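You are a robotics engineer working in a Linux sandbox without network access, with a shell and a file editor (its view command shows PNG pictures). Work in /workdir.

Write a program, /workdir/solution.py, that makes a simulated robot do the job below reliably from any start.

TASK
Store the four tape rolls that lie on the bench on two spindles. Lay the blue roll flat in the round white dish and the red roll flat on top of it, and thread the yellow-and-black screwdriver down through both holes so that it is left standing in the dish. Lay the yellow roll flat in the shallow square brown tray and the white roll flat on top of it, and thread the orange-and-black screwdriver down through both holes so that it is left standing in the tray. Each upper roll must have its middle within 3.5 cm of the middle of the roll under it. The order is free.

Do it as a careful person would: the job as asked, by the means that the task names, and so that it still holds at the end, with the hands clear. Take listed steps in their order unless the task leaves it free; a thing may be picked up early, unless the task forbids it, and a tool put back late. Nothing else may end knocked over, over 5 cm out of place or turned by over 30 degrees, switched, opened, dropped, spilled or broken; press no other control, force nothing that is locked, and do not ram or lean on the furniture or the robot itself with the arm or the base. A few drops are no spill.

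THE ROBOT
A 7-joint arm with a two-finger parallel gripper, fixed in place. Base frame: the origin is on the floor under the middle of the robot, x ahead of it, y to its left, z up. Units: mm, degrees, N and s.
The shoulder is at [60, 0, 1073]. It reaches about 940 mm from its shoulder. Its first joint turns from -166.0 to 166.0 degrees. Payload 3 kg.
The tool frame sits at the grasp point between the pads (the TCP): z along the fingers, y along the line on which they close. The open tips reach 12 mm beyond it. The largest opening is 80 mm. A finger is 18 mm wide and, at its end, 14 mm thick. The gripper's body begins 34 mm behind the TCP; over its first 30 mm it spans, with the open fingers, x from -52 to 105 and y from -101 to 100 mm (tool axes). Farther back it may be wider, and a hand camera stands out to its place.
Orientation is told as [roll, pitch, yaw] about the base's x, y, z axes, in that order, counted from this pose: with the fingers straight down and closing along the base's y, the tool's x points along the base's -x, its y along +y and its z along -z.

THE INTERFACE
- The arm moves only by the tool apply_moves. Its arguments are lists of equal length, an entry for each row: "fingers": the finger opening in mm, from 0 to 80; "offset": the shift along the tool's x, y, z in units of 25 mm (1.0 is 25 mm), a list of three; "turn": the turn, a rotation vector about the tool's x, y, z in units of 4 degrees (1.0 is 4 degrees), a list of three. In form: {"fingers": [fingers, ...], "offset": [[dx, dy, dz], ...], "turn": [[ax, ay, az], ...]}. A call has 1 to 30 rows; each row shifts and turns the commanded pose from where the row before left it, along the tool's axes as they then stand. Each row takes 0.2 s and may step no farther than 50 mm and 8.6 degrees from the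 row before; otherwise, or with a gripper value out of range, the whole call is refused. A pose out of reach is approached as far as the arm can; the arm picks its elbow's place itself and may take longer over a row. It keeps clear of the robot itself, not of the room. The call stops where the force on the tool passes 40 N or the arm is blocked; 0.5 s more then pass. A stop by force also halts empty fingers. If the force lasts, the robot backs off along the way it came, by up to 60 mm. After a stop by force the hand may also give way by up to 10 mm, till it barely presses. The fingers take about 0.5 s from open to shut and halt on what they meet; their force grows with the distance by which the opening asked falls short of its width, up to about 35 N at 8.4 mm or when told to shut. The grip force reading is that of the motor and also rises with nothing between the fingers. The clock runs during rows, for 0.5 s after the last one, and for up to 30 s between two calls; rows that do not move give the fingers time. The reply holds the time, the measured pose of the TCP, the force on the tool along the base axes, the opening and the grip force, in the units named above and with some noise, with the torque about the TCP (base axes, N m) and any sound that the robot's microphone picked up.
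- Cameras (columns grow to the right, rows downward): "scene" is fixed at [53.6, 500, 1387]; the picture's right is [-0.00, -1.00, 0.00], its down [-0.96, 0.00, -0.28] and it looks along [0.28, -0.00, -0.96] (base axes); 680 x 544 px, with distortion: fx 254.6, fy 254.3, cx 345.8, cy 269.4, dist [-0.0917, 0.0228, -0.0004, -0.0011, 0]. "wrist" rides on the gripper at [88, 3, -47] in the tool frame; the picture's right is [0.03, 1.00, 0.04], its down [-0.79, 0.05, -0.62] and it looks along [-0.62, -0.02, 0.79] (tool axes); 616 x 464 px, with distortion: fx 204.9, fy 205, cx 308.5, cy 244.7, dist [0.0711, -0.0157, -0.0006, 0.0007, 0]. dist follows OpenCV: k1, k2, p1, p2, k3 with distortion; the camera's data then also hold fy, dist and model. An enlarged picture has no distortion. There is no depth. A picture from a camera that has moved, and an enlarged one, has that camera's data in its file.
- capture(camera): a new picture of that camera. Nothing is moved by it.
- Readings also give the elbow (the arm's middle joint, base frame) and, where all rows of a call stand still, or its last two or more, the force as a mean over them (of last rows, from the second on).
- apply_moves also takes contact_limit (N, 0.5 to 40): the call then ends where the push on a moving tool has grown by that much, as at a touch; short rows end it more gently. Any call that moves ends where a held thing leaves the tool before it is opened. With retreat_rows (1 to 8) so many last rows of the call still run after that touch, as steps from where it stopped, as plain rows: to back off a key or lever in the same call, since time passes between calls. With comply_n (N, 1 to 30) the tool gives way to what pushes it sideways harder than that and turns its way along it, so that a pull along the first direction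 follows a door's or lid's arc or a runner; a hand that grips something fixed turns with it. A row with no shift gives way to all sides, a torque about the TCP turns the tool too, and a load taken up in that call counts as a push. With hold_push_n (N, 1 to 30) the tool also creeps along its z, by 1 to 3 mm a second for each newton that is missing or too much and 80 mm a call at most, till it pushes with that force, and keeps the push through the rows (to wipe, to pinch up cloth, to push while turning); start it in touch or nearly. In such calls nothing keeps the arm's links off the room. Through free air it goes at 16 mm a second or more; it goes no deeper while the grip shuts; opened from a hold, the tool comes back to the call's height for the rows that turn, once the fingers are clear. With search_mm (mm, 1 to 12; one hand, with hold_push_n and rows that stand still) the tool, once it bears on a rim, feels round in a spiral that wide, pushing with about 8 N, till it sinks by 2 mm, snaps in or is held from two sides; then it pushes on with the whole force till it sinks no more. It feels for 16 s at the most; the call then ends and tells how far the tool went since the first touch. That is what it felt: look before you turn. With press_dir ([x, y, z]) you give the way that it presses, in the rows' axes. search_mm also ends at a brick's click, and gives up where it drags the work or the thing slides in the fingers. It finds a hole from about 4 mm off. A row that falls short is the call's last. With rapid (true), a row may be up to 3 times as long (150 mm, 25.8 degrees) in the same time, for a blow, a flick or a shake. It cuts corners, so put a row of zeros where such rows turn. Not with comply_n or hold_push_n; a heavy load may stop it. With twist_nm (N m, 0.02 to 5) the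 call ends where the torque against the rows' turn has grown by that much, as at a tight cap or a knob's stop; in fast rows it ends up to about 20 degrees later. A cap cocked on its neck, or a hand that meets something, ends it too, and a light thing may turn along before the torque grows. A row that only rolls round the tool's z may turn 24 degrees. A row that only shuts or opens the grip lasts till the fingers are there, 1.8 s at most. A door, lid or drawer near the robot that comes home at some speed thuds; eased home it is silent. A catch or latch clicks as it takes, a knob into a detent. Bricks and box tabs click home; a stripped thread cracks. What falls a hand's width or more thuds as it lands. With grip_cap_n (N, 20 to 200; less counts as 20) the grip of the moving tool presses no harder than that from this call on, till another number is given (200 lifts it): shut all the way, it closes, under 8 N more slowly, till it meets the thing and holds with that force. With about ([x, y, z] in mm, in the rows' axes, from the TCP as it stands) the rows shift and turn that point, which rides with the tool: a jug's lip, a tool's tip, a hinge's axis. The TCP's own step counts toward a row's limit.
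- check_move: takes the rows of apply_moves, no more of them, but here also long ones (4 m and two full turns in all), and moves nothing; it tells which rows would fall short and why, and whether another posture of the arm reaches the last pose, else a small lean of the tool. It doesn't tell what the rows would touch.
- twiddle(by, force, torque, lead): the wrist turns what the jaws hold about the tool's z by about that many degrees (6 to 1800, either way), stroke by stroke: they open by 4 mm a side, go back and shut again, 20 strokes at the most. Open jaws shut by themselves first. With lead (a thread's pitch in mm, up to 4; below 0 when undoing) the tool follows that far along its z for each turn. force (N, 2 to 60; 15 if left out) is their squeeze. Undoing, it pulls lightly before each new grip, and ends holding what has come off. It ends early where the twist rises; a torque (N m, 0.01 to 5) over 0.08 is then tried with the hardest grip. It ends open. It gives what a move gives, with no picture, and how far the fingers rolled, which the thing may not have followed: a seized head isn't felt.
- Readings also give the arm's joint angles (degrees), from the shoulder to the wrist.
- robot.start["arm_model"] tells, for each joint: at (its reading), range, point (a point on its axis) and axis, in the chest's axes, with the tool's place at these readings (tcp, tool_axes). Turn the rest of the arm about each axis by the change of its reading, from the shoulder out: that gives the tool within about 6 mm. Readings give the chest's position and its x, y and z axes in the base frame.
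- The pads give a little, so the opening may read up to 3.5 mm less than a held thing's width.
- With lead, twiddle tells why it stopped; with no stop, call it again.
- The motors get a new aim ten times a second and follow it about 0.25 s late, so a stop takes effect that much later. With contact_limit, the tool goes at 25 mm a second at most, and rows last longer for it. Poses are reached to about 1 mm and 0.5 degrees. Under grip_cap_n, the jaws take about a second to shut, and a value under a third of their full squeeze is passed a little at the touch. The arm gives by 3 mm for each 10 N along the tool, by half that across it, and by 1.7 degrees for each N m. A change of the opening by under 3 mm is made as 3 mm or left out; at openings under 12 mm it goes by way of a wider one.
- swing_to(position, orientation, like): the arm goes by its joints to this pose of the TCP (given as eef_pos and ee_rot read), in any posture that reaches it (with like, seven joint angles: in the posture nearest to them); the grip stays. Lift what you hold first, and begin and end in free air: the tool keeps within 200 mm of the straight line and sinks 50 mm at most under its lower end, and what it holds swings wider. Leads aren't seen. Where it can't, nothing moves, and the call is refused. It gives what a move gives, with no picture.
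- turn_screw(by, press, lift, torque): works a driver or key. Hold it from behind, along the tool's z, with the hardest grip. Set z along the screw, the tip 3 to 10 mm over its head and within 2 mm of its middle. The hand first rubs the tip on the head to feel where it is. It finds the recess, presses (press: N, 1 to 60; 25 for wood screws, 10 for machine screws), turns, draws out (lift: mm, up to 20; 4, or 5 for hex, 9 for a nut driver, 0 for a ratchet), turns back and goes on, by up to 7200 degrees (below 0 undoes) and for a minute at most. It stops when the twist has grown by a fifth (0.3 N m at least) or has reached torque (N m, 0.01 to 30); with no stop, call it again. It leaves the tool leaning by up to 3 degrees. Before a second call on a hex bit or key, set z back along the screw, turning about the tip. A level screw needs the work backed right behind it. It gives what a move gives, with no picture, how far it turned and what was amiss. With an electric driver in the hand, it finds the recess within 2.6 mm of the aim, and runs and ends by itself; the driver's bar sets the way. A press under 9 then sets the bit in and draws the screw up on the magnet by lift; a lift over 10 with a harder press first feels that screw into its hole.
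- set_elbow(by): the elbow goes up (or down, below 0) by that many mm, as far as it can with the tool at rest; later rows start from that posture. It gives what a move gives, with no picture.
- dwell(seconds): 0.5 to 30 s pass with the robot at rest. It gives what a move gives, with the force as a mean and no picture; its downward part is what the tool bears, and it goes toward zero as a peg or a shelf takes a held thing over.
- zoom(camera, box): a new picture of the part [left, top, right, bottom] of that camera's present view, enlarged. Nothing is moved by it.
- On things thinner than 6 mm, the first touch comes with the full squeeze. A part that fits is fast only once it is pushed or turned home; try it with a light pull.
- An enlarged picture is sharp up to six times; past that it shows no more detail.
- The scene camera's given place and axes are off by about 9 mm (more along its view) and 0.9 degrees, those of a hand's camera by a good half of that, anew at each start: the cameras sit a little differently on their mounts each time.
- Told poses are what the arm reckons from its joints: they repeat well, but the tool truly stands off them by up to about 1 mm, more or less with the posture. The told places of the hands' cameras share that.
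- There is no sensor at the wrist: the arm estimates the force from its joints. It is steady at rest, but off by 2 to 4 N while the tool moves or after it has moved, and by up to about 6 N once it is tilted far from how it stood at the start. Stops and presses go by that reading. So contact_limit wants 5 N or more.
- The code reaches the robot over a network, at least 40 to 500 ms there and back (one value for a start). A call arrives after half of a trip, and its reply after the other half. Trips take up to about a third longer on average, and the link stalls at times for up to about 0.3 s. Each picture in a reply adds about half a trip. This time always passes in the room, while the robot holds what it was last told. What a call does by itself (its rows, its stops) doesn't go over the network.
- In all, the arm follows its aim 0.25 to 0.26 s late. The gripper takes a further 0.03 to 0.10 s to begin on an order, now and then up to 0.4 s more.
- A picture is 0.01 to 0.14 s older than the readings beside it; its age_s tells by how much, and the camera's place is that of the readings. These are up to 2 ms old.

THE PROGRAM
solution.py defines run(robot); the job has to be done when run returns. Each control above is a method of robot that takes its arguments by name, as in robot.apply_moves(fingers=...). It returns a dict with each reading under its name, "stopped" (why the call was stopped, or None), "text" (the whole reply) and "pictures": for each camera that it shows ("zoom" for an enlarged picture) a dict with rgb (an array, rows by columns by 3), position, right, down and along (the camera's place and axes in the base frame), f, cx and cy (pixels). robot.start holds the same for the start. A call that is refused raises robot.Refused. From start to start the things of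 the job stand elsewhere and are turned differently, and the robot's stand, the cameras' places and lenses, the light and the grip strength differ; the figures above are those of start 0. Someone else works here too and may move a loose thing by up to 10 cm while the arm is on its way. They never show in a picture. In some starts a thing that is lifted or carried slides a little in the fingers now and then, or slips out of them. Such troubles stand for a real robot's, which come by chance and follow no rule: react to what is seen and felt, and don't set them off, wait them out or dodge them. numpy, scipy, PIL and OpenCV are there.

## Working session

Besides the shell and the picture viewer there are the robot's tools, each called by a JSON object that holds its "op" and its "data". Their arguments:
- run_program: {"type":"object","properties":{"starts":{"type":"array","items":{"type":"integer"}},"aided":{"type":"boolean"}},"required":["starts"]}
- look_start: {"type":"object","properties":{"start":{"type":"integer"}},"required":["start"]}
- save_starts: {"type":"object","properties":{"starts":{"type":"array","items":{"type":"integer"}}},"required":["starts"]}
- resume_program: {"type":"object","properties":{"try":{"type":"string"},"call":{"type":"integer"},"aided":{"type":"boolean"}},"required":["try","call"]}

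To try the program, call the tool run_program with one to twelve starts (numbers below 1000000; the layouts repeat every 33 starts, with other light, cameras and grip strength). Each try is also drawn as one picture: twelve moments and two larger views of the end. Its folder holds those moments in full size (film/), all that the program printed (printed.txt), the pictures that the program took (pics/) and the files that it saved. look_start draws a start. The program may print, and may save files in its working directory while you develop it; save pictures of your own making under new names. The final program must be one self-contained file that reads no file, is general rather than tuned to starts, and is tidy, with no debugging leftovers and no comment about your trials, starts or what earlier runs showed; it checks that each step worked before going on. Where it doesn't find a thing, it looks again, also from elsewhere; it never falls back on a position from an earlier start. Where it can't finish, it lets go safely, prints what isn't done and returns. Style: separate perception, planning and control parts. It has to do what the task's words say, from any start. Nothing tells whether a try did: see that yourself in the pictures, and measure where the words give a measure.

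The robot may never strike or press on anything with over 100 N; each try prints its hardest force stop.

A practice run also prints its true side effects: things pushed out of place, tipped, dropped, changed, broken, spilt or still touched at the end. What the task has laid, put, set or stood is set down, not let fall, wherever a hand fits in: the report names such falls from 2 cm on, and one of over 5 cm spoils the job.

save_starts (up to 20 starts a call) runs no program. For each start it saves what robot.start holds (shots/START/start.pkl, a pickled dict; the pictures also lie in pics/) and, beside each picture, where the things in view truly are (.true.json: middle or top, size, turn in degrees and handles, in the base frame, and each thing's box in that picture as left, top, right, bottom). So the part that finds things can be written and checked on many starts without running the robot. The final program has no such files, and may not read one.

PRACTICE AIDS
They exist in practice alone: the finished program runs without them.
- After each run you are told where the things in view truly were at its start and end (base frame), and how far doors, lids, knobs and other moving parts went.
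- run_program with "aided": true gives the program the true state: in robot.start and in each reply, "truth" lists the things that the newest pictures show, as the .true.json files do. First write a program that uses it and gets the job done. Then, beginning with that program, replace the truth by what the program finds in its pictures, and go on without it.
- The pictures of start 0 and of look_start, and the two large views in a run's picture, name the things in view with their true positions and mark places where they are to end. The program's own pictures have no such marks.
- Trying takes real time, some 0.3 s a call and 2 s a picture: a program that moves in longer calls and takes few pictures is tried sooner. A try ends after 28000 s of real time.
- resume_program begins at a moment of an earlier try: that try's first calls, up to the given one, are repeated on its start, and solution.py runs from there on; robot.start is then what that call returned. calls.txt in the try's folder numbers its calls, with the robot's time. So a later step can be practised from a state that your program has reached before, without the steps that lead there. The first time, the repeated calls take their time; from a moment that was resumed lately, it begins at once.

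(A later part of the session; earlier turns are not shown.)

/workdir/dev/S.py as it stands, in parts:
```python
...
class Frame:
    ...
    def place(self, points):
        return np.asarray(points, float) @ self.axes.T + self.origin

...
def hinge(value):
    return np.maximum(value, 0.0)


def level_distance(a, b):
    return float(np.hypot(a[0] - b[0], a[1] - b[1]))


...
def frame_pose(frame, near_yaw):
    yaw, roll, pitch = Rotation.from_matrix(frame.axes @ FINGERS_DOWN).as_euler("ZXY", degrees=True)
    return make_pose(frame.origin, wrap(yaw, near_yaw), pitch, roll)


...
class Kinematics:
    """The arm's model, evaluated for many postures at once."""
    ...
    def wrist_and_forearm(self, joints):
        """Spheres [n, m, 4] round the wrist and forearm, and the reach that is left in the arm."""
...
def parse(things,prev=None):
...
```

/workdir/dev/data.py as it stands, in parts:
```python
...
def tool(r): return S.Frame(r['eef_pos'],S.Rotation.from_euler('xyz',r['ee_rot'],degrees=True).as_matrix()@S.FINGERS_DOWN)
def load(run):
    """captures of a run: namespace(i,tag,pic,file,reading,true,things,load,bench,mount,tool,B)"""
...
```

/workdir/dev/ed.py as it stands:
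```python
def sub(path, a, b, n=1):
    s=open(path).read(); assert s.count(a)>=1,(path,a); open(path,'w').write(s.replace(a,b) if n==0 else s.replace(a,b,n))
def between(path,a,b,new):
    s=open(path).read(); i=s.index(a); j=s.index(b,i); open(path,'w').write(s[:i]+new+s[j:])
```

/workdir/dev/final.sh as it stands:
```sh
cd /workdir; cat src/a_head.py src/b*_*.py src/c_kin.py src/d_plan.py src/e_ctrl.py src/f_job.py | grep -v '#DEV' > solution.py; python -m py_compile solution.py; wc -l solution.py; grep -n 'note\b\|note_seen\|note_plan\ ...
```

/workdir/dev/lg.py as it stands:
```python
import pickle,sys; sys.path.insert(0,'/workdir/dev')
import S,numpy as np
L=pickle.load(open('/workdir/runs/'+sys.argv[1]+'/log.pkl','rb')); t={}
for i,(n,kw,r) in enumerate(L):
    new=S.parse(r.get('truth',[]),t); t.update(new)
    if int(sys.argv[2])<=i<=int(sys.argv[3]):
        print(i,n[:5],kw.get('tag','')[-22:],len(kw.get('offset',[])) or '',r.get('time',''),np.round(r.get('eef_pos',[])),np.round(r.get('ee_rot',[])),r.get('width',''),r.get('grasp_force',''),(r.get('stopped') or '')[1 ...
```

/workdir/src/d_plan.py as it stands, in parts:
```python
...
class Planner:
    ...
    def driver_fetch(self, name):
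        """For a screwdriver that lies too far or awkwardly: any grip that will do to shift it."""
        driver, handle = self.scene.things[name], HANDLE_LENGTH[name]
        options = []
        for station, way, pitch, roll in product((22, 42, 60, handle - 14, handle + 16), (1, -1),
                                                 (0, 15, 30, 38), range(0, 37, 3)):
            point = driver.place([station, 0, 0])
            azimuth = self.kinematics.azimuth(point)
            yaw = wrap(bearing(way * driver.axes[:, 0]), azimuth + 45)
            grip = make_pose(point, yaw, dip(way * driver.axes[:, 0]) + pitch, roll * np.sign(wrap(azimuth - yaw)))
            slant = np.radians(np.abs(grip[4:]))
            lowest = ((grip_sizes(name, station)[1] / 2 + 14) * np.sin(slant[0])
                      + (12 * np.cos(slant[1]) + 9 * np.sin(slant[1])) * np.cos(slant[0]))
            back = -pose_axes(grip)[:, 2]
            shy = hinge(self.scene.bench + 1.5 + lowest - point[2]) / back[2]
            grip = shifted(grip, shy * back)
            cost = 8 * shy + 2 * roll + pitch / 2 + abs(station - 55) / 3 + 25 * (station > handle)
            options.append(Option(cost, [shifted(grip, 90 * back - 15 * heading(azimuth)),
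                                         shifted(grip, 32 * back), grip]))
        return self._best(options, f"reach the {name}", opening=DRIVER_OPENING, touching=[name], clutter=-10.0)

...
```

{"op": "run_program", "data": {"starts": [42,43,44,45,46,48,50,51,53,54,56,57], "aided": true}}

```text
start 42: the program ran to its end; ended at 358 s after 179 calls; force stops 0; side effects: none; picture: runs/026_start42/film.png
truly, at the start (base frame, mm): parcel tape roll middle [613.0, 219.0, 835.0], turned -118.0 degrees; trinket dish middle [583.0, 364.0, 823.0], turned -121.0 degrees; parcel tape roll middle [783.0, 26.0, 835.0], turned -118.0 degrees; flat screwdriver middle [227.0, 668.0, 827.0], turned -126.0 degrees; trinket dish top [583.0, 364.0, 819.0], turned -121.0 degrees; parcel tape roll middle [253.0, 526.0, 835.0], turned -138.0 degrees; brown tray top [426.0, 451.0, 814.0], turned 104.0 degrees; parcel tape roll middle [713.0, 289.0, 835.0], turned -139.0 degrees; cross screwdriver middle [106.0, 824.0, 826.0], turned 162.0 degrees; tray middle [426.0, 451.0, 826.0], turned 104.0 degrees; order carton front flap middle [756.0, 403.0, 965.0], turned to 138.0 degrees (shut 0.0, open 170.0); earphones box middle [581.0, 551.0, 829.0], turned -81.0 degrees; order carton left flap middle [670.0, 589.0, 944.0], turned to 164.7 degrees (shut 0.0, open 170.0)
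truly, at the end (base frame, mm): parcel tape roll middle [584.0, 365.0, 859.0], turned -154.0 degrees; trinket dish middle [583.0, 364.0, 823.0], turned -121.0 degrees; parcel tape roll middle [586.0, 364.0, 907.0], turned 94.0 degrees; flat screwdriver middle [598.0, 350.0, 925.0], turned 107.0 degrees; parcel tape roll middle [427.0, 451.0, 839.0], turned -46.0 degrees; brown tray top [426.0, 451.0, 814.0], turned 104.0 degrees; parcel tape roll middle [428.0, 450.0, 887.0], turned -142.0 degrees; cross screwdriver middle [453.0, 434.0, 916.0], turned 149.0 degrees; order carton front flap middle [756.0, 403.0, 965.0], turned to 138.0 degrees (shut 0.0, open 170.0); tray middle [426.0, 451.0, 826.0], turned 104.0 degrees; order carton left flap middle [670.0, 589.0, 944.0], turned to 164.7 degrees (shut 0.0, open 170.0)
truly, parts that move: order carton front flap turns from 0 (shut) to 170 (open) degrees: 138 at the start, 138 to 138 on the way, 138 at the end; order carton left flap turns from 0 (shut) to 170 (open) degrees: 164.7 at the start, 164.7 to 164.7 on the way, 164.7 at the end; postal scale tare button slides from 0 (shut) to 3 (open) mm: -0 at the start, -0 to -0 on the way, -0 at the end; postal scale power switch turns from -10 (shut) to 10 (open) degrees: -10 at the start, -10 to -10 on the way, -10 at the end; barcode scanner power switch turns from -10 (shut) to 10 (open) degrees: -10 at the start, -10 to -10 on the way, -10 at the end; order carton right flap turns from 0 (shut) to 170 (open) degrees: 116.7 at the start, 116.7 to 116.7 on the way, 116.7 at the end; order carton back flap turns from 0 (shut) to 170 (open) degrees: 168.3 at the start, 168.3 to 168.3 on the way, 168.3 at the end; label printer print button slides from 0 (shut) to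 3 (open) mm: -0 at the start, -0 to -0 on the way, -0 at the end
Setback: the yellow screwdriver has slipped out of the fingers.
Both spindles are complete.

start 43: the program ran to its end; ended at 300 s after 159 calls; force stops 0; side effects: none; picture: runs/026_start43/film.png
truly, at the start (base frame, mm): parcel tape roll middle [563.0, 235.0, 850.0], turned -139.0 degrees; trinket dish middle [590.0, 402.0, 838.0], turned -134.0 degrees; parcel tape roll middle [712.0, 143.0, 850.0], turned 108.0 degrees; flat screwdriver middle [203.0, 691.0, 841.0], turned -156.0 degrees; trinket dish top [590.0, 402.0, 834.0], turned -134.0 degrees; parcel tape roll middle [257.0, 566.0, 850.0], turned 43.0 degrees; brown tray top [417.0, 497.0, 829.0], turned -138.0 degrees; parcel tape roll middle [737.0, 350.0, 850.0], turned 51.0 degrees; cross screwdriver middle [147.0, 742.0, 841.0], turned -130.0 degrees; tray middle [417.0, 497.0, 841.0], turned -138.0 degrees
truly, at the end (base frame, mm): parcel tape roll middle [589.0, 402.0, 874.0], turned -93.0 degrees; trinket dish middle [590.0, 402.0, 838.0], turned -134.0 degrees; parcel tape roll middle [591.0, 402.0, 922.0], turned -86.0 degrees; flat screwdriver middle [608.0, 394.0, 940.0], turned 162.0 degrees; parcel tape roll middle [418.0, 498.0, 854.0], turned 34.0 degrees; brown tray top [417.0, 497.0, 829.0], turned -138.0 degrees; parcel tape roll middle [418.0, 497.0, 902.0], turned 76.0 degrees; cross screwdriver middle [449.0, 491.0, 931.0], turned 172.0 degrees; order carton front flap middle [763.0, 530.0, 986.0], turned to 123.5 degrees (shut 0.0, open 170.0); tray middle [417.0, 497.0, 841.0], turned -138.0 degrees
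truly, parts that move: order carton front flap turns from 0 (shut) to 170 (open) degrees: 123.5 at the start, 123.5 to 123.5 on the way, 123.5 at the end; order carton right flap turns from 0 (shut) to 170 (open) degrees: 148.1 at the start, 148.1 to 148.1 on the way, 148.1 at the end; barcode scanner power switch turns from -10 (shut) to 10 (open) degrees: -10 at the start, -10 to -10 on the way, -10 at the end; postal scale tare button slides from 0 (shut) to 3 (open) mm: -0 at the start, -0 to -0 on the way, -0 at the end; postal scale power switch turns from -10 (shut) to 10 (open) degrees: -10 at the start, -10 to -10 on the way, -10 at the end; order carton back flap turns from 0 (shut) to 170 (open) degrees: 121.9 at the start, 121.9 to 121.9 on the way, 121.9 at the end; order carton left flap turns from 0 (shut) to 170 (open) degrees: 163.7 at the start, 163.7 to 163.7 on the way, 163.7 at the end
Both spindles are complete.

start 44: the program ran to its end; ended at 302 s after 158 calls; force stops 0; side effects: none; picture: runs/026_start44/film.png
truly, at the start (base frame, mm): parcel tape roll middle [610.0, 142.0, 836.0], turned 137.0 degrees; trinket dish middle [599.0, 364.0, 824.0], turned -35.0 degrees; parcel tape roll middle [772.0, 31.0, 836.0], turned -28.0 degrees; flat screwdriver middle [268.0, 682.0, 827.0], turned -153.0 degrees; trinket dish top [599.0, 364.0, 820.0], turned -35.0 degrees; parcel tape roll middle [298.0, 523.0, 836.0], turned -45.0 degrees; brown tray top [451.0, 451.0, 815.0], turned 25.0 degrees; parcel tape roll middle [748.0, 232.0, 836.0], turned -116.0 degrees; cross screwdriver middle [166.0, 778.0, 827.0], turned 154.0 degrees
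truly, at the end (base frame, mm): parcel tape roll middle [599.0, 363.0, 860.0], turned -168.0 degrees; trinket dish middle [600.0, 364.0, 824.0], turned -35.0 degrees; parcel tape roll middle [598.0, 363.0, 908.0], turned -32.0 degrees; flat screwdriver middle [616.0, 354.0, 926.0], turned 154.0 degrees; trinket dish top [600.0, 364.0, 820.0], turned -35.0 degrees; parcel tape roll middle [453.0, 448.0, 840.0], turned -35.0 degrees; brown tray top [451.0, 451.0, 815.0], turned 25.0 degrees; parcel tape roll middle [453.0, 449.0, 888.0], turned -117.0 degrees; cross screwdriver middle [482.0, 438.0, 916.0], turned 161.0 degrees; tray middle [451.0, 451.0, 827.0], turned 25.0 degrees
truly, parts that move: order carton front flap turns from 0 (shut) to 170 (open) degrees: 157.1 at the start, 157.1 to 157.1 on the way, 157.1 at the end; postal scale tare button slides from 0 (shut) to 3 (open) mm: -0 at the start, -0 to -0 on the way, -0 at the end; order carton right flap turns from 0 (shut) to 170 (open) degrees: 121.4 at the start, 121.4 to 121.4 on the way, 121.4 at the end; order carton left flap turns from 0 (shut) to 170 (open) degrees: 118.9 at the start, 118.9 to 118.9 on the way, 118.9 at the end; barcode scanner power switch turns from -10 (shut) to 10 (open) degrees: -10 at the start, -10 to -10 on the way, -10 at the end; postal scale power switch turns from -10 (shut) to 10 (open) degrees: -10 at the start, -10 to -10 on the way, -10 at the end
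Both spindles are complete.

start 45: the program ran to its end; ended at 365 s after 164 calls; force stops 0; side effects: none; picture: runs/026_start45/film.png
truly, at the start (base frame, mm): parcel tape roll middle [615.0, 208.0, 849.0], turned -155.0 degrees; trinket dish middle [644.0, 392.0, 837.0], turned -144.0 degrees; parcel tape roll middle [811.0, 39.0, 849.0], turned 82.0 degrees; flat screwdriver middle [293.0, 722.0, 841.0], turned -142.0 degrees; trinket dish top [644.0, 392.0, 833.0], turned -144.0 degrees; parcel tape roll middle [359.0, 601.0, 849.0], turned 159.0 degrees; brown tray top [506.0, 498.0, 829.0], turned 11.0 degrees; parcel tape roll middle [758.0, 289.0, 849.0], turned -125.0 degrees; cross screwdriver middle [213.0, 814.0, 841.0], turned 39.0 degrees; tray middle [506.0, 498.0, 840.0], turned 11.0 degrees; bike lamp box middle [545.0, 680.0, 848.0], turned -37.0 degrees; postal scale tare button middle [467.0, 792.0, 855.0], slid to -0.0 (shut 0.0, open 3.0); earphones box middle [671.0, 584.0, 843.0], turned -61.0 degrees
truly, at the end (base frame, mm): parcel tape roll middle [645.0, 393.0, 873.0], turned -126.0 degrees; trinket dish middle [644.0, 392.0, 837.0], turned -144.0 degrees; parcel tape roll middle [646.0, 392.0, 921.0], turned 43.0 degrees; flat screwdriver middle [665.0, 393.0, 939.0], turned -176.0 degrees; parcel tape roll middle [505.0, 499.0, 853.0], turned -174.0 degrees; brown tray top [506.0, 498.0, 829.0], turned 11.0 degrees; parcel tape roll middle [506.0, 499.0, 901.0], turned -128.0 degrees; cross screwdriver middle [532.0, 479.0, 928.0], turned 143.0 degrees; tray middle [506.0, 498.0, 840.0], turned 11.0 degrees
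truly, parts that move: postal scale tare button slides from 0 (shut) to 3 (open) mm: -0 at the start, -0 to -0 on the way, -0 at the end; order carton left flap turns from 0 (shut) to 170 (open) degrees: 123.8 at the start, 123.8 to 123.8 on the way, 123.8 at the end; order carton front flap turns from 0 (shut) to 170 (open) degrees: 134.4 at the start, 134.4 to 134.4 on the way, 134.4 at the end; barcode scanner power switch turns from -10 (shut) to 10 (open) degrees: -10 at the start, -10 to -10 on the way, -10 at the end; postal scale power switch turns from -10 (shut) to 10 (open) degrees: -10 at the start, -10 to -10 on the way, -10 at the end
Both spindles are complete.

start 46: the program ran to its end; ended at 331 s after 159 calls; force stops 0; side effects: none; picture: runs/026_start46/film.png
truly, at the start (base frame, mm): parcel tape roll middle [638.0, 261.0, 848.0], turned 9.0 degrees; trinket dish middle [566.0, 407.0, 836.0], turned -142.0 degrees; parcel tape roll middle [808.0, 115.0, 848.0], turned -93.0 degrees; flat screwdriver middle [203.0, 684.0, 840.0], turned -151.0 degrees; trinket dish top [566.0, 407.0, 832.0], turned -142.0 degrees; parcel tape roll middle [261.0, 574.0, 848.0], turned -117.0 degrees; brown tray top [429.0, 511.0, 828.0], turned -125.0 degrees; parcel tape roll middle [752.0, 385.0, 848.0], turned -63.0 degrees; cross screwdriver middle [63.0, 817.0, 840.0], turned 129.0 degrees; tray middle [429.0, 511.0, 839.0], turned -125.0 degrees
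truly, at the end (base frame, mm): parcel tape roll middle [566.0, 407.0, 872.0], turned 8.0 degrees; trinket dish middle [566.0, 407.0, 836.0], turned -142.0 degrees; parcel tape roll middle [565.0, 406.0, 920.0], turned -54.0 degrees; flat screwdriver middle [582.0, 397.0, 939.0], turned 153.0 degrees; parcel tape roll middle [429.0, 513.0, 852.0], turned -137.0 degrees; brown tray top [429.0, 511.0, 828.0], turned -125.0 degrees; parcel tape roll middle [431.0, 511.0, 900.0], turned -53.0 degrees; cross screwdriver middle [456.0, 496.0, 929.0], turned 152.0 degrees; tray middle [429.0, 511.0, 839.0], turned -125.0 degrees
truly, parts that move: order carton front flap turns from 0 (shut) to 170 (open) degrees: 142.3 at the start, 142.3 to 142.3 on the way, 142.3 at the end; order carton right flap turns from 0 (shut) to 170 (open) degrees: 124.3 at the start, 124.3 to 124.3 on the way, 124.3 at the end; barcode scanner power switch turns from -10 (shut) to 10 (open) degrees: -10 at the start, -10 to -10 on the way, -10 at the end; postal scale tare button slides from 0 (shut) to 3 (open) mm: -0 at the start, -0 to -0 on the way, -0 at the end; postal scale power switch turns from -10 (shut) to 10 (open) degrees: -10 at the start, -10 to -10 on the way, -10 at the end; order carton left flap turns from 0 (shut) to 170 (open) degrees: 145 at the start, 145 to 145 on the way, 145 at the end
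Both spindles are complete.

start 48: the program ran to its end; ended at 325 s after 167 calls; force stops 0; side effects: none; picture: runs/026_start48/film.png
truly, at the start (base frame, mm): parcel tape roll middle [548.0, 248.0, 840.0], turned 113.0 degrees; trinket dish middle [643.0, 364.0, 828.0], turned -6.0 degrees; parcel tape roll middle [675.0, 106.0, 840.0], turned 43.0 degrees; flat screwdriver middle [264.0, 667.0, 832.0], turned -139.0 degrees; trinket dish top [643.0, 364.0, 824.0], turned -6.0 degrees; parcel tape roll middle [344.0, 574.0, 840.0], turned -54.0 degrees; brown tray top [475.0, 488.0, 820.0], turned -151.0 degrees; parcel tape roll middle [772.0, 289.0, 840.0], turned 97.0 degrees; cross screwdriver middle [176.0, 766.0, 832.0], turned -158.0 degrees; tray middle [475.0, 488.0, 831.0], turned -151.0 degrees
truly, at the end (base frame, mm): parcel tape roll middle [642.0, 364.0, 864.0], turned 45.0 degrees; trinket dish middle [643.0, 364.0, 828.0], turned -6.0 degrees; parcel tape roll middle [644.0, 361.0, 912.0], turned -52.0 degrees; flat screwdriver middle [647.0, 343.0, 931.0], turned 118.0 degrees; parcel tape roll middle [478.0, 485.0, 844.0], turned -89.0 degrees; brown tray top [475.0, 488.0, 820.0], turned -151.0 degrees; parcel tape roll middle [481.0, 485.0, 892.0], turned 87.0 degrees; cross screwdriver middle [503.0, 463.0, 921.0], turned 140.0 degrees; order carton front flap middle [811.0, 371.0, 952.0], turned to 165.9 degrees (shut 0.0, open 170.0); tray middle [475.0, 488.0, 831.0], turned -151.0 degrees
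truly, parts that move: order carton front flap turns from 0 (shut) to 170 (open) degrees: 165.9 at the start, 165.9 to 165.9 on the way, 165.9 at the end; order carton left flap turns from 0 (shut) to 170 (open) degrees: 114.7 at the start, 114.7 to 114.7 on the way, 114.7 at the end; order carton right flap turns from 0 (shut) to 170 (open) degrees: 138.2 at the start, 138.2 to 138.2 on the way, 138.2 at the end; postal scale tare button slides from 0 (shut) to 3 (open) mm: -0 at the start, -0 to -0 on the way, -0 at the end; barcode scanner power switch turns from -10 (shut) to 10 (open) degrees: -10 at the start, -10 to -10 on the way, -10 at the end; order carton back flap turns from 0 (shut) to 170 (open) degrees: 154.3 at the start, 154.3 to 154.3 on the way, 154.3 at the end; postal scale power switch turns from -10 (shut) to 10 (open) degrees: -10 at the start, -10 to -10 on the way, -10 at the end
Both spindles are complete.

start 50: the program ran to its end; ended at 502 s after 222 calls; force stops 1, the hardest at 40 N; side effects: none; picture: runs/026_start50/film.png
truly, at the start (base frame, mm): parcel tape roll middle [609.0, 315.0, 848.0], turned 37.0 degrees; trinket dish middle [579.0, 501.0, 836.0], turned -124.0 degrees; parcel tape roll middle [781.0, 233.0, 848.0], turned 1.0 degrees; flat screwdriver middle [188.0, 757.0, 840.0], turned -137.0 degrees; trinket dish top [579.0, 501.0, 832.0], turned -124.0 degrees; parcel tape roll middle [206.0, 662.0, 848.0], turned -43.0 degrees; brown tray top [385.0, 556.0, 828.0], turned 50.0 degrees; parcel tape roll middle [738.0, 450.0, 848.0], turned -130.0 degrees; cross screwdriver middle [89.0, 864.0, 840.0], turned -173.0 degrees; tray middle [385.0, 556.0, 839.0], turned 50.0 degrees
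truly, at the end (base frame, mm): parcel tape roll middle [578.0, 500.0, 872.0], turned 86.0 degrees; trinket dish middle [579.0, 501.0, 836.0], turned -124.0 degrees; parcel tape roll middle [578.0, 500.0, 920.0], turned 11.0 degrees; flat screwdriver middle [597.0, 501.0, 939.0], turned -178.0 degrees; parcel tape roll middle [385.0, 558.0, 852.0], turned -38.0 degrees; brown tray top [385.0, 557.0, 828.0], turned 50.0 degrees; parcel tape roll middle [384.0, 558.0, 900.0], turned -77.0 degrees; cross screwdriver middle [414.0, 557.0, 929.0], turned -176.0 degrees; tray middle [385.0, 557.0, 839.0], turned 50.0 degrees
truly, parts that move: order carton left flap turns from 0 (shut) to 170 (open) degrees: 112.9 at the start, 112.9 to 112.9 on the way, 112.9 at the end; order carton front flap turns from 0 (shut) to 170 (open) degrees: 161.3 at the start, 161.3 to 161.3 on the way, 161.3 at the end; order carton back flap turns from 0 (shut) to 170 (open) degrees: 118.2 at the start, 118.2 to 118.2 on the way, 118.2 at the end; postal scale tare button slides from 0 (shut) to 3 (open) mm: -0 at the start, -0 to -0 on the way, -0 at the end; postal scale power switch turns from -10 (shut) to 10 (open) degrees: -10 at the start, -10 to -10 on the way, -10 at the end; barcode scanner power switch turns from -10 (shut) to 10 (open) degrees: -10 at the start, -10 to -10 on the way, -10 at the end; label printer print button slides from 0 (shut) to 3 (open) mm: -0 at the start, -0 to -0 on the way, -0 at the end
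Setback: the fingers have missed the orange screwdriver.
Setback: the fingers have missed the orange screwdriver.
Setback: the fingers have missed the orange screwdriver.
Setback: the fingers have missed the orange screwdriver.
Both spindles are complete.

start 51: the program ran to its end; ended at 322 s after 166 calls; force stops 0; side effects: none; picture: runs/026_start51/film.png
truly, at the start (base frame, mm): parcel tape roll middle [617.0, 154.0, 850.0], turned 129.0 degrees; trinket dish middle [681.0, 337.0, 838.0], turned 56.0 degrees; parcel tape roll middle [723.0, 36.0, 850.0], turned 125.0 degrees; flat screwdriver middle [306.0, 642.0, 842.0], turned -129.0 degrees; trinket dish top [681.0, 337.0, 834.0], turned 56.0 degrees; parcel tape roll middle [360.0, 532.0, 850.0], turned -39.0 degrees; brown tray top [535.0, 442.0, 829.0], turned -28.0 degrees; parcel tape roll middle [819.0, 227.0, 850.0], turned -144.0 degrees; cross screwdriver middle [221.0, 761.0, 841.0], turned 164.0 degrees; tray middle [535.0, 442.0, 841.0], turned -28.0 degrees
truly, at the end (base frame, mm): parcel tape roll middle [680.0, 336.0, 874.0], turned 46.0 degrees; trinket dish middle [681.0, 337.0, 838.0], turned 56.0 degrees; parcel tape roll middle [681.0, 336.0, 922.0], turned 33.0 degrees; flat screwdriver middle [673.0, 315.0, 940.0], turned 90.0 degrees; parcel tape roll middle [535.0, 442.0, 854.0], turned -37.0 degrees; parcel tape roll middle [536.0, 442.0, 902.0], turned -147.0 degrees; cross screwdriver middle [554.0, 414.0, 931.0], turned 124.0 degrees; tray middle [535.0, 442.0, 841.0], turned -28.0 degrees; order carton left flap middle [770.0, 463.0, 967.0], turned to 152.6 degrees (shut 0.0, open 170.0)
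truly, parts that move: order carton front flap turns from 0 (shut) to 170 (open) degrees: 129.2 at the start, 129.2 to 129.2 on the way, 129.2 at the end; order carton left flap turns from 0 (shut) to 170 (open) degrees: 152.6 at the start, 152.6 to 152.6 on the way, 152.6 at the end; order carton back flap turns from 0 (shut) to 170 (open) degrees: 116.9 at the start, 116.9 to 116.9 on the way, 116.9 at the end; postal scale tare button slides from 0 (shut) to 3 (open) mm: -0 at the start, -0 to -0 on the way, -0 at the end; postal scale power switch turns from -10 (shut) to 10 (open) degrees: -10 at the start, -10 to -10 on the way, -10 at the end; barcode scanner power switch turns from -10 (shut) to 10 (open) degrees: -10 at the start, -10 to -10 on the way, -10 at the end
Both spindles are complete.

start 53: the program ran to its end; ended at 384 s after 175 calls; force stops 0; side effects: none; picture: runs/026_start53/film.png
truly, at the start (base frame, mm): parcel tape roll middle [648.0, 168.0, 839.0], turned 32.0 degrees; trinket dish middle [615.0, 374.0, 827.0], turned -79.0 degrees; parcel tape roll middle [793.0, 52.0, 839.0], turned -130.0 degrees; flat screwdriver middle [222.0, 625.0, 831.0], turned -132.0 degrees; trinket dish top [615.0, 374.0, 823.0], turned -79.0 degrees; parcel tape roll middle [299.0, 558.0, 839.0], turned -141.0 degrees; brown tray top [467.0, 478.0, 819.0], turned -142.0 degrees; parcel tape roll middle [757.0, 254.0, 839.0], turned -85.0 degrees; cross screwdriver middle [187.0, 806.0, 831.0], turned 148.0 degrees
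truly, at the end (base frame, mm): parcel tape roll middle [616.0, 374.0, 863.0], turned 32.0 degrees; trinket dish middle [615.0, 374.0, 827.0], turned -79.0 degrees; parcel tape roll middle [616.0, 374.0, 911.0], turned -130.0 degrees; flat screwdriver middle [632.0, 362.0, 930.0], turned 142.0 degrees; parcel tape roll middle [467.0, 480.0, 843.0], turned -154.0 degrees; parcel tape roll middle [467.0, 480.0, 891.0], turned -84.0 degrees; cross screwdriver middle [492.0, 460.0, 918.0], turned 135.0 degrees; tray middle [467.0, 478.0, 830.0], turned -142.0 degrees
truly, parts that move: order carton front flap turns from 0 (shut) to 170 (open) degrees: 133.4 at the start, 133.4 to 133.4 on the way, 133.4 at the end; barcode scanner power switch turns from -10 (shut) to 10 (open) degrees: -10 at the start, -10 to -10 on the way, -10 at the end; order carton right flap turns from 0 (shut) to 170 (open) degrees: 164.5 at the start, 164.5 to 164.5 on the way, 164.5 at the end; postal scale tare button slides from 0 (shut) to 3 (open) mm: -0 at the start, -0 to -0 on the way, -0 at the end; postal scale power switch turns from -10 (shut) to 10 (open) degrees: -10 at the start, -10 to -10 on the way, -10 at the end; order carton left flap turns from 0 (shut) to 170 (open) degrees: 136 at the start, 136 to 136 on the way, 136 at the end
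Both spindles are complete.

start 54: the program ran to its end; ended at 313 s after 158 calls; force stops 0; side effects: none; picture: runs/026_start54/film.png
truly, at the start (base frame, mm): parcel tape roll middle [615.0, 148.0, 842.0], turned 29.0 degrees; trinket dish middle [628.0, 348.0, 830.0], turned 46.0 degrees; parcel tape roll middle [755.0, 31.0, 842.0], turned 43.0 degrees; flat screwdriver middle [289.0, 633.0, 834.0], turned -157.0 degrees; trinket dish top [628.0, 348.0, 826.0], turned 46.0 degrees; parcel tape roll middle [304.0, 536.0, 842.0], turned -49.0 degrees; brown tray top [487.0, 457.0, 822.0], turned -160.0 degrees; parcel tape roll middle [835.0, 286.0, 842.0], turned 59.0 degrees; cross screwdriver middle [181.0, 752.0, 834.0], turned 139.0 degrees; tray middle [487.0, 457.0, 833.0], turned -160.0 degrees
truly, at the end (base frame, mm): parcel tape roll middle [627.0, 348.0, 866.0], turned 83.0 degrees; trinket dish middle [628.0, 348.0, 830.0], turned 46.0 degrees; parcel tape roll middle [628.0, 348.0, 914.0], turned -63.0 degrees; flat screwdriver middle [647.0, 344.0, 933.0], turned 170.0 degrees; parcel tape roll middle [487.0, 457.0, 846.0], turned 27.0 degrees; parcel tape roll middle [488.0, 456.0, 894.0], turned 62.0 degrees; cross screwdriver middle [511.0, 436.0, 923.0], turned 140.0 degrees; tray middle [487.0, 457.0, 833.0], turned -160.0 degrees
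truly, parts that move: order carton left flap turns from 0 (shut) to 170 (open) degrees: 144.3 at the start, 144.3 to 144.3 on the way, 144.3 at the end; order carton front flap turns from 0 (shut) to 170 (open) degrees: 140.6 at the start, 140.6 to 140.6 on the way, 140.6 at the end; barcode scanner power switch turns from -10 (shut) to 10 (open) degrees: -10 at the start, -10 to -10 on the way, -10 at the end; postal scale tare button slides from 0 (shut) to 3 (open) mm: -0 at the start, -0 to -0 on the way, -0 at the end; postal scale power switch turns from -10 (shut) to 10 (open) degrees: -10 at the start, -10 to -10 on the way, -10 at the end; order carton back flap turns from 0 (shut) to 170 (open) degrees: 136.1 at the start, 136.1 to 136.1 on the way, 136.1 at the end
Both spindles are complete.

start 56: the program ran to its end; ended at 353 s after 158 calls; force stops 0; side effects: none; picture: runs/026_start56/film.png
truly, at the start (base frame, mm): parcel tape roll middle [657.0, 178.0, 853.0], turned 14.0 degrees; trinket dish middle [619.0, 380.0, 841.0], turned -87.0 degrees; parcel tape roll middle [833.0, 57.0, 853.0], turned -145.0 degrees; flat screwdriver middle [291.0, 675.0, 844.0], turned -121.0 degrees; trinket dish top [619.0, 380.0, 837.0], turned -87.0 degrees; parcel tape roll middle [333.0, 568.0, 853.0], turned 106.0 degrees; brown tray top [493.0, 496.0, 832.0], turned -126.0 degrees; parcel tape roll middle [788.0, 259.0, 853.0], turned -43.0 degrees; cross screwdriver middle [168.0, 791.0, 844.0], turned 123.0 degrees; tray middle [493.0, 496.0, 844.0], turned -126.0 degrees
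truly, at the end (base frame, mm): parcel tape roll middle [619.0, 381.0, 877.0], turned 14.0 degrees; trinket dish middle [618.0, 380.0, 841.0], turned -87.0 degrees; parcel tape roll middle [620.0, 380.0, 925.0], turned -147.0 degrees; flat screwdriver middle [631.0, 365.0, 943.0], turned 131.0 degrees; parcel tape roll middle [491.0, 498.0, 857.0], turned 106.0 degrees; parcel tape roll middle [494.0, 497.0, 905.0], turned -9.0 degrees; cross screwdriver middle [515.0, 476.0, 934.0], turned 140.0 degrees; tray middle [493.0, 496.0, 844.0], turned -126.0 degrees
truly, parts that move: order carton front flap turns from 0 (shut) to 170 (open) degrees: 116.6 at the start, 116.6 to 116.6 on the way, 116.6 at the end; order carton right flap turns from 0 (shut) to 170 (open) degrees: 157.5 at the start, 157.5 to 157.5 on the way, 157.5 at the end; barcode scanner power switch turns from -10 (shut) to 10 (open) degrees: -10 at the start, -10 to -10 on the way, -10 at the end; postal scale tare button slides from 0 (shut) to 3 (open) mm: -0 at the start, -0 to -0 on the way, -0 at the end; postal scale power switch turns from -10 (shut) to 10 (open) degrees: -10 at the start, -10 to -10 on the way, -10 at the end
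Both spindles are complete.

start 57: the program ran to its end; ended at 293 s after 150 calls; force stops 0; side effects: none; picture: runs/026_start57/film.png
truly, at the start (base frame, mm): parcel tape roll middle [510.0, 333.0, 848.0], turned 87.0 degrees; trinket dish middle [546.0, 493.0, 836.0], turned 157.0 degrees; parcel tape roll middle [630.0, 271.0, 848.0], turned -149.0 degrees; flat screwdriver middle [162.0, 700.0, 839.0], turned -124.0 degrees; trinket dish top [546.0, 493.0, 832.0], turned 157.0 degrees; parcel tape roll middle [238.0, 633.0, 848.0], turned -47.0 degrees; brown tray top [375.0, 540.0, 827.0], turned -141.0 degrees; parcel tape roll middle [694.0, 375.0, 848.0], turned -150.0 degrees; cross screwdriver middle [13.0, 844.0, 839.0], turned 139.0 degrees; tray middle [375.0, 540.0, 839.0], turned -141.0 degrees
truly, at the end (base frame, mm): parcel tape roll middle [545.0, 494.0, 872.0], turned 133.0 degrees; trinket dish middle [546.0, 493.0, 836.0], turned 157.0 degrees; parcel tape roll middle [544.0, 494.0, 920.0], turned 141.0 degrees; flat screwdriver middle [562.0, 494.0, 938.0], turned -173.0 degrees; parcel tape roll middle [373.0, 540.0, 852.0], turned -17.0 degrees; brown tray top [375.0, 540.0, 827.0], turned -141.0 degrees; parcel tape roll middle [374.0, 541.0, 900.0], turned -150.0 degrees; cross screwdriver middle [404.0, 534.0, 929.0], turned 170.0 degrees; tray middle [375.0, 540.0, 839.0], turned -141.0 degrees; order carton front flap middle [742.0, 519.0, 987.0], turned to 113.8 degrees (shut 0.0, open 170.0)
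truly, parts that move: order carton front flap turns from 0 (shut) to 170 (open) degrees: 113.8 at the start, 113.8 to 113.8 on the way, 113.8 at the end; order carton left flap turns from 0 (shut) to 170 (open) degrees: 148.7 at the start, 148.7 to 148.7 on the way, 148.7 at the end; barcode scanner power switch turns from -10 (shut) to 10 (open) degrees: -10 at the start, -10 to -10 on the way, -10 at the end; postal scale tare button slides from 0 (shut) to 3 (open) mm: -0 at the start, -0 to -0 on the way, -0 at the end; postal scale power switch turns from -10 (shut) to 10 (open) degrees: -10 at the start, -10 to -10 on the way, -10 at the end; order carton right flap turns from 0 (shut) to 170 (open) degrees: 165.6 at the start, 165.6 to 165.6 on the way, 165.6 at the end
Both spindles are complete.
```

```bash
cd /workdir; dev/py dev/sm.py 026 | cut -c1-150 | grep -v "COST\|_tug/feel\|_set_down/feel"; grep -v "travel\| again" runs/026_start50/dev.txt | sed -n '/STEP orange screwdriver 1/,/STEP orange screwdriver 3/p' | cut -c1-160; dev/py dev/lg.py 026_start50 146 162 so | cut -c1-170 | grep -v captu
```

```text
026_start42 calls 179 marks 23 dB 1.0 off [1, 2, 1, 1] tilt 79 74
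     124 stopped _pick_up_driver/_pick_up/feel/_call stopped in row 9: the held thing left the tool; the commanded 
     125 SLIP the yellow screwdriver has slipped out of the fingers
     NONE 114:sy
     ERR 62:blue=146 110:red=339
026_start43 calls 159 marks 28 dB 1.4 off [1, 2, 1, 1] tilt 76 73
026_start44 calls 158 marks 23 dB 0.3 off [1, 1, 4, 1] tilt 76 73
026_start45 calls 164 marks 26 dB 1.0 off [1, 1, 1, 1] tilt 75 69
     ERR 110:red=93 131:sy=169 132:sy=168
026_start46 calls 159 marks 27 dB 1.2 off [0, 1, 2, 3] tilt 76 74
     ERR 157:sy=5
026_start48 calls 167 marks 24 dB 0.0 off [1, 4, 4, 3] tilt 80 74
026_start50 calls 222 marks 22 dB 1.7 off [1, 0, 1, 1] tilt 77 74
     143 width 0.0
     145 SETBACK the fingers have missed the orange screwdriver [ 74. 810. 930.   8.  21.  -2.]
     155 stopped _pick_up_driver/_fetch/_seize/grip/_call stopped in row 2: the force on the tool passed its limit 
     155 width 0.0
     157 SETBACK the fingers have missed the orange screwdriver [ 98. 821. 939.   7.  24.  -2.]
     167 width 0.0
     169 SETBACK the fingers have missed the orange screwdriver [ 96. 830. 944.   6.  27.  -2.]
     181 stopped _pick_up_driver/_fetch/_seize/feel/_call stopped in row 9: the force on the tool changed by as muc
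     182 SETBACK the fingers have missed the orange screwdriver [122. 868. 950.   3.  27.  -3.]
     NONE 135:so 141:so
     ERR 153:so=5 165:so=6 174:so=6 175:so=6
026_start51 calls 166 marks 25 dB 0.6 off [1, 1, 0, 1] tilt 88 73
     ERR 62:blue=71 64:yellow=9 115:red=300 137:sy=182 138:sy=182
026_start53 calls 175 marks 24 dB 0.6 off [1, 0, 2, 0] tilt 76 69
026_start54 calls 158 marks 23 dB 0.7 off [1, 1, 0, 1] tilt 76 74
     ERR 110:red=316
026_start56 calls 158 marks 23 dB 0.3 off [1, 1, 3, 3] tilt 76 74
026_start57 calls 150 marks 27 dB 0.7 off [1, 1, 2, 1] tilt 76 74
131 STEP orange screwdriver 1
131  plan grip the orange screwdriver cost inf ok 0/30 [152. 872. 842. 188.   0.   2.] cpu 39
131  plan reach the orange screwdriver cost 199 ok 199/520 [ 75. 858. 847.   8.  21.  -2.] cpu 39
133  seen orange screwdriver 0.53 0.85 [187. 877. 842.] err [-3.3 -0.3  1.7] tip [-3.  -3.2  1.7]
135  seen orange screwdriver NONE
135  plan get a view cost 16 ok 9/36 [  36.  789. 1073.   47.    0.  -15.] cpu 40
137  seen orange screwdriver 0.61 1.00 [189. 877. 842.] err [-1.2 -0.2  1.7] tip [-0.8 -2.6  1.7]
137  plan reach the orange screwdriver cost 198 ok 200/520 [ 75. 858. 847.   8.  21.  -2.] cpu 42
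139  seen orange screwdriver 0.58 0.87 [187. 876. 842.] err [-3.5 -0.6  1.7] tip [-3.1 -3.2  1.7]
141  seen orange screwdriver NONE
143 width 0.0
145 SETBACK the fingers have missed the orange screwdriver [ 74. 810. 930.   8.  21.  -2.]
146 STEP orange screwdriver 2
146  plan grip the orange screwdriver cost inf ok 0/30 [150. 871. 842. 188.   0.   2.] cpu 42
146  plan reach the orange screwdriver cost 196 ok 201/520 [ 73. 857. 847.   8.  21.  -2.] cpu 43
148  seen orange screwdriver 0.45 0.84 [186. 884. 842.] err [-4.  -0.4  1.5] tip [-3.3 -5.5 -8. ]
149  seen orange screwdriver 0.50 0.84 [186. 884. 842.] err [-3.8 -0.4  1.5] tip [-3.1 -5.4 -8. ]
149  plan reach the orange screwdriver cost 216 ok 169/520 [103. 865. 853.   8.  24.  -2.] cpu 44
151  seen orange screwdriver 0.56 1.00 [188. 883. 842.] err [-2.3 -0.3  1.5] tip [-1.7 -4.2 -8. ]
153  seen orange screwdriver 0.58 0.98 [185. 882. 845.] err [-5.3 -1.5  3.4] tip [ -4.5  -5.1 -12.2]
155 stopped _pick_up_driver/_fetch/_seize/grip/_call stopped in row 2: the force on the tool passed its limit at 40 N (the readings are from af
155 width 0.0
157 SETBACK the fingers have missed the orange screwdriver [ 98. 821. 939.   7.  24.  -2.]
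158 STEP orange screwdriver 3
146 apply _back_off/feel/_call 11 335.1 [ 74. 800. 980.] [21. -2.  7.] 17.0 0.0  (89, 872, 840, -174, 22) 
147 apply _seize/_approach/_call 2 336.8 [ 73. 810. 932.] [21. -2.  7.] 17.0 0.0  (89, 872, 840, -174, 22) 
150 apply _seize/_approach/_call 1 340.7 [105. 814. 934.] [24. -2.  7.] 45.0 0.0  (89, 872, 840, -174, 22) 
152 apply _seize/_approach/_call 4 343.6 [103. 853. 883.] [24. -2.  7.] 45.0 0.1  (89, 872, 840, -174, 22) 
154 apply etch/_seize/feel/_call 10 347.6 [100. 866. 853.] [24. -2.  7.] 45.0 0.0  (89, 872, 840, -174, 22) 
155 apply etch/_seize/grip/_call 3 349.1 [100. 867. 860.] [24. -2.  7.] 0.0 0.0 row 2: the force on the tool passe (89, 880, 840, -175, 22) 
156 apply etch/_seize/grip/_call 3 350.8 [100. 867. 859.] [24. -2.  7.] 45.2 0.0  (89, 880, 840, -175, 22) 
157 apply er/_fetch/_seize/_call 6 353.0 [ 98. 821. 939.] [24. -2.  7.] 45.2 0.0  (89, 880, 840, -175, 22) 
158 apply _back_off/feel/_call 11 356.1 [ 97. 810. 990.] [24. -2.  7.] 45.2 0.0  (89, 880, 840, -175, 22) 
159 apply _seize/_approach/_call 2 357.9 [ 98. 813. 936.] [24. -4.  6.] 45.2 0.1  (89, 880, 840, -175, 22) 
162 apply _seize/_approach/_call 1 361.5 [104. 816. 934.] [27. -2.  5.] 45.2 0.1  (89, 880, 840, -175, 22) 
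```

```bash
cd /workdir && cat > /tmp/t.py <<'EOF'
from data import *
for run in sorted(glob.glob('/workdir/runs/0[12][0-9]_*')):
    try: L=pickle.load(open(run+'/log.pkl','rb'))
    except Exception: continue
    t=S.parse(L[0][2].get('truth',[]))
    if 'dish' not in t: continue
    B=t['dish']['foot_top_z'][0]
    for i,(n,kw,r) in enumerate(L):
        if '_fetch/_seize/feel' in kw.get('tag',''):
            f=tool(r); w=r['width']; low=f.place([(x,s*(w/2+14),12) for x in(-9,9) for s in(-1,1)])[:,2].min()-B
            k=S.Kinematics(L[0][2])
            print(run[-11:],i,S.frame_pose(f,90)[3:].round(),'r %.0f'%S.level_distance(f.origin,k.shoulder),'w',w,'h %.1f low %.1f'%(f.origin[2]-B,low),'spare %.0f'%k.wrist_and_forearm(np.array([r['joint angles']]))[1][0],np.round(r['wrist_force']),bool(r['stopped']),'->',L[i+1][2].get('width'))
EOF
dev/py /tmp/t.py
```

```text
/012_start2 132 [-32.  21.  15.] r 864 w 45.0 h 27.3 low 1.2 spare 17 [-0. -1. -2.] False -> 31.3
/012_start7 239 [-40.   6.  38.] r 845 w 45.1 h 21.4 low 2.6 spare 18 [2. 0. 0.] False -> 31.5
/015_start4 133 [-7. 27.  0.] r 875 w 45.1 h 30.0 low 2.7 spare 13 [ 2. -1. -2.] False -> 28.1
/015_start5 145 [-75.  24.  15.] r 868 w 17.2 h 22.4 low 0.5 spare 14 [ 0.  0. -0.] False -> 5.1
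/015_start7 137 [-39.   3.  38.] r 847 w 45.1 h 20.3 low 3.4 spare 15 [ 2. -0. -1.] False -> 32.2
016_start14 133 [238.   0.  15.] r 803 w 45.4 h 14.9 low 1.0 spare 40 [-1. -1. -0.] False -> 26.6
016_start17 141 [188. -21.  15.] r 858 w 17.0 h 23.2 low 2.0 spare 16 [ 0. -2.  1.] False -> 4.9
016_start19 132 [-48.  -0.  30.] r 830 w 45.1 h 17.2 low 2.1 spare 18 [4. 1. 1.] False -> 33.0
018_start30 138 [52.  0. -2.] r 797 w 45.4 h 15.3 low 2.6 spare 17 [ 0. -0. -1.] False -> 31.9
018_start32 142 [60.  3. -2.] r 804 w 45.2 h 14.4 low 0.2 spare 13 [3. 2. 0.] False -> 26.4
/019_start7 445 [-39.   3.  36.] r 846 w 45.1 h 19.2 low 2.2 spare 15 [2. 0. 1.] False -> 32.2
021_start19 144 [-48.   0.  36.] r 830 w 45.1 h 15.3 low 0.3 spare 22 [4. 1. 1.] False -> 32.8
/021_start7 153 [-39.   6.  36.] r 845 w 45.1 h 20.6 low 2.1 spare 19 [ 1. -1.  0.] False -> 31.6
/021_start7 224 [-23.   0.  -2.] r 689 w 45.4 h 13.1 low 0.6 spare 118 [-1.  2.  1.] False -> 31.5
023_start35 158 [-32.  21.  13.] r 863 w 44.8 h 28.6 low 2.8 spare 16 [ 2. -0.  0.] False -> 30.8
023_start37 136 [-6. 27. -2.] r 875 w 45.2 h 29.7 low 2.2 spare 11 [-3.  2. -0.] False -> 28.4
023_start40 144 [-39.   9.  28.] r 846 w 45.2 h 22.3 low 2.1 spare 18 [ 0.  1. -1.] False -> 31.4
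024_start47 150 [58.  3. -2.] r 804 w 45.2 h 15.3 low 1.1 spare 15 [1. 0. 3.] False -> 25.8
024_start73 138 [-39.   6.  36.] r 845 w 44.9 h 22.7 low 3.9 spare 18 [-0.  0.  1.] False -> 31.6
025_start40 153 [-39.   6.  28.] r 847 w 45.0 h 20.1 low 1.5 spare 12 [ 0.  0. -1.] False -> 31.8
025_start68 159 [-33.  21.  13.] r 863 w 44.6 h 26.6 low 0.7 spare 17 [-1. -1.  0.] False -> 31.0
025_start82 143 [181.  -9.   2.] r 824 w 45.4 h 19.8 low 2.0 spare 13 [0. 1. 1.] False -> 30.7
026_start50 142 [ 8. 21. -2.] r 856 w 17.0 h 22.4 low 2.8 spare 17 [1. 1. 2.] False -> 0.0
026_start50 154 [ 7. 24. -2.] r 867 w 45.0 h 29.0 low 3.1 spare 13 [0. 1. 1.] False -> 0.0
026_start50 166 [ 6. 27. -2.] r 874 w 45.2 h 33.0 low 5.4 spare 14 [-1.  2. -0.] False -> 0.0
026_start50 181 [ 3. 27. -3.] r 886 w 44.8 h 40.3 low 12.6 spare 3 [1. 1. 0.] True -> 44.8
026_start50 188 [ 6. 27. -2.] r 880 w 44.8 h 31.2 low 3.8 spare 7 [ 1. -0.  1.] False -> 28.0
026_start53 142 [-33.   6.  13.] r 820 w 44.6 h 18.6 low 1.2 spare 19 [ 0. -1. -1.] False -> 32.0
```

```bash
cd /workdir && cat > /tmp/e.py <<'EOF'
from ed import *
sub('src/d_plan.py','''            shy = hinge(self.scene.bench + 1.5 + lowest - point[2]) / back[2]
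''','''            clearance = np.interp(roll, (6, 18), (1.0, -2.8))       # a rolled hand grips deep enough only from the bench
            shy = hinge(self.scene.bench + clearance + lowest - point[2]) / back[2]
''')
sub('src/d_plan.py','cost = 8 * shy + 2 * roll','cost = 8 * shy + 25 * hinge(shy - 6) + 2 * roll')
EOF
dev/py /tmp/e.py && sh dev/final.sh && sh dev/build.sh; cp /tmp/t.py dev/fetches.py; sed -i "s#runs/0\[12\]\[0-9\]_\*'#runs/'+sys.argv[1]+'*'#" dev/fetches.py
```

```text
1834 solution.py
solution.py: 1274 121
solution.py: 1277 121
```

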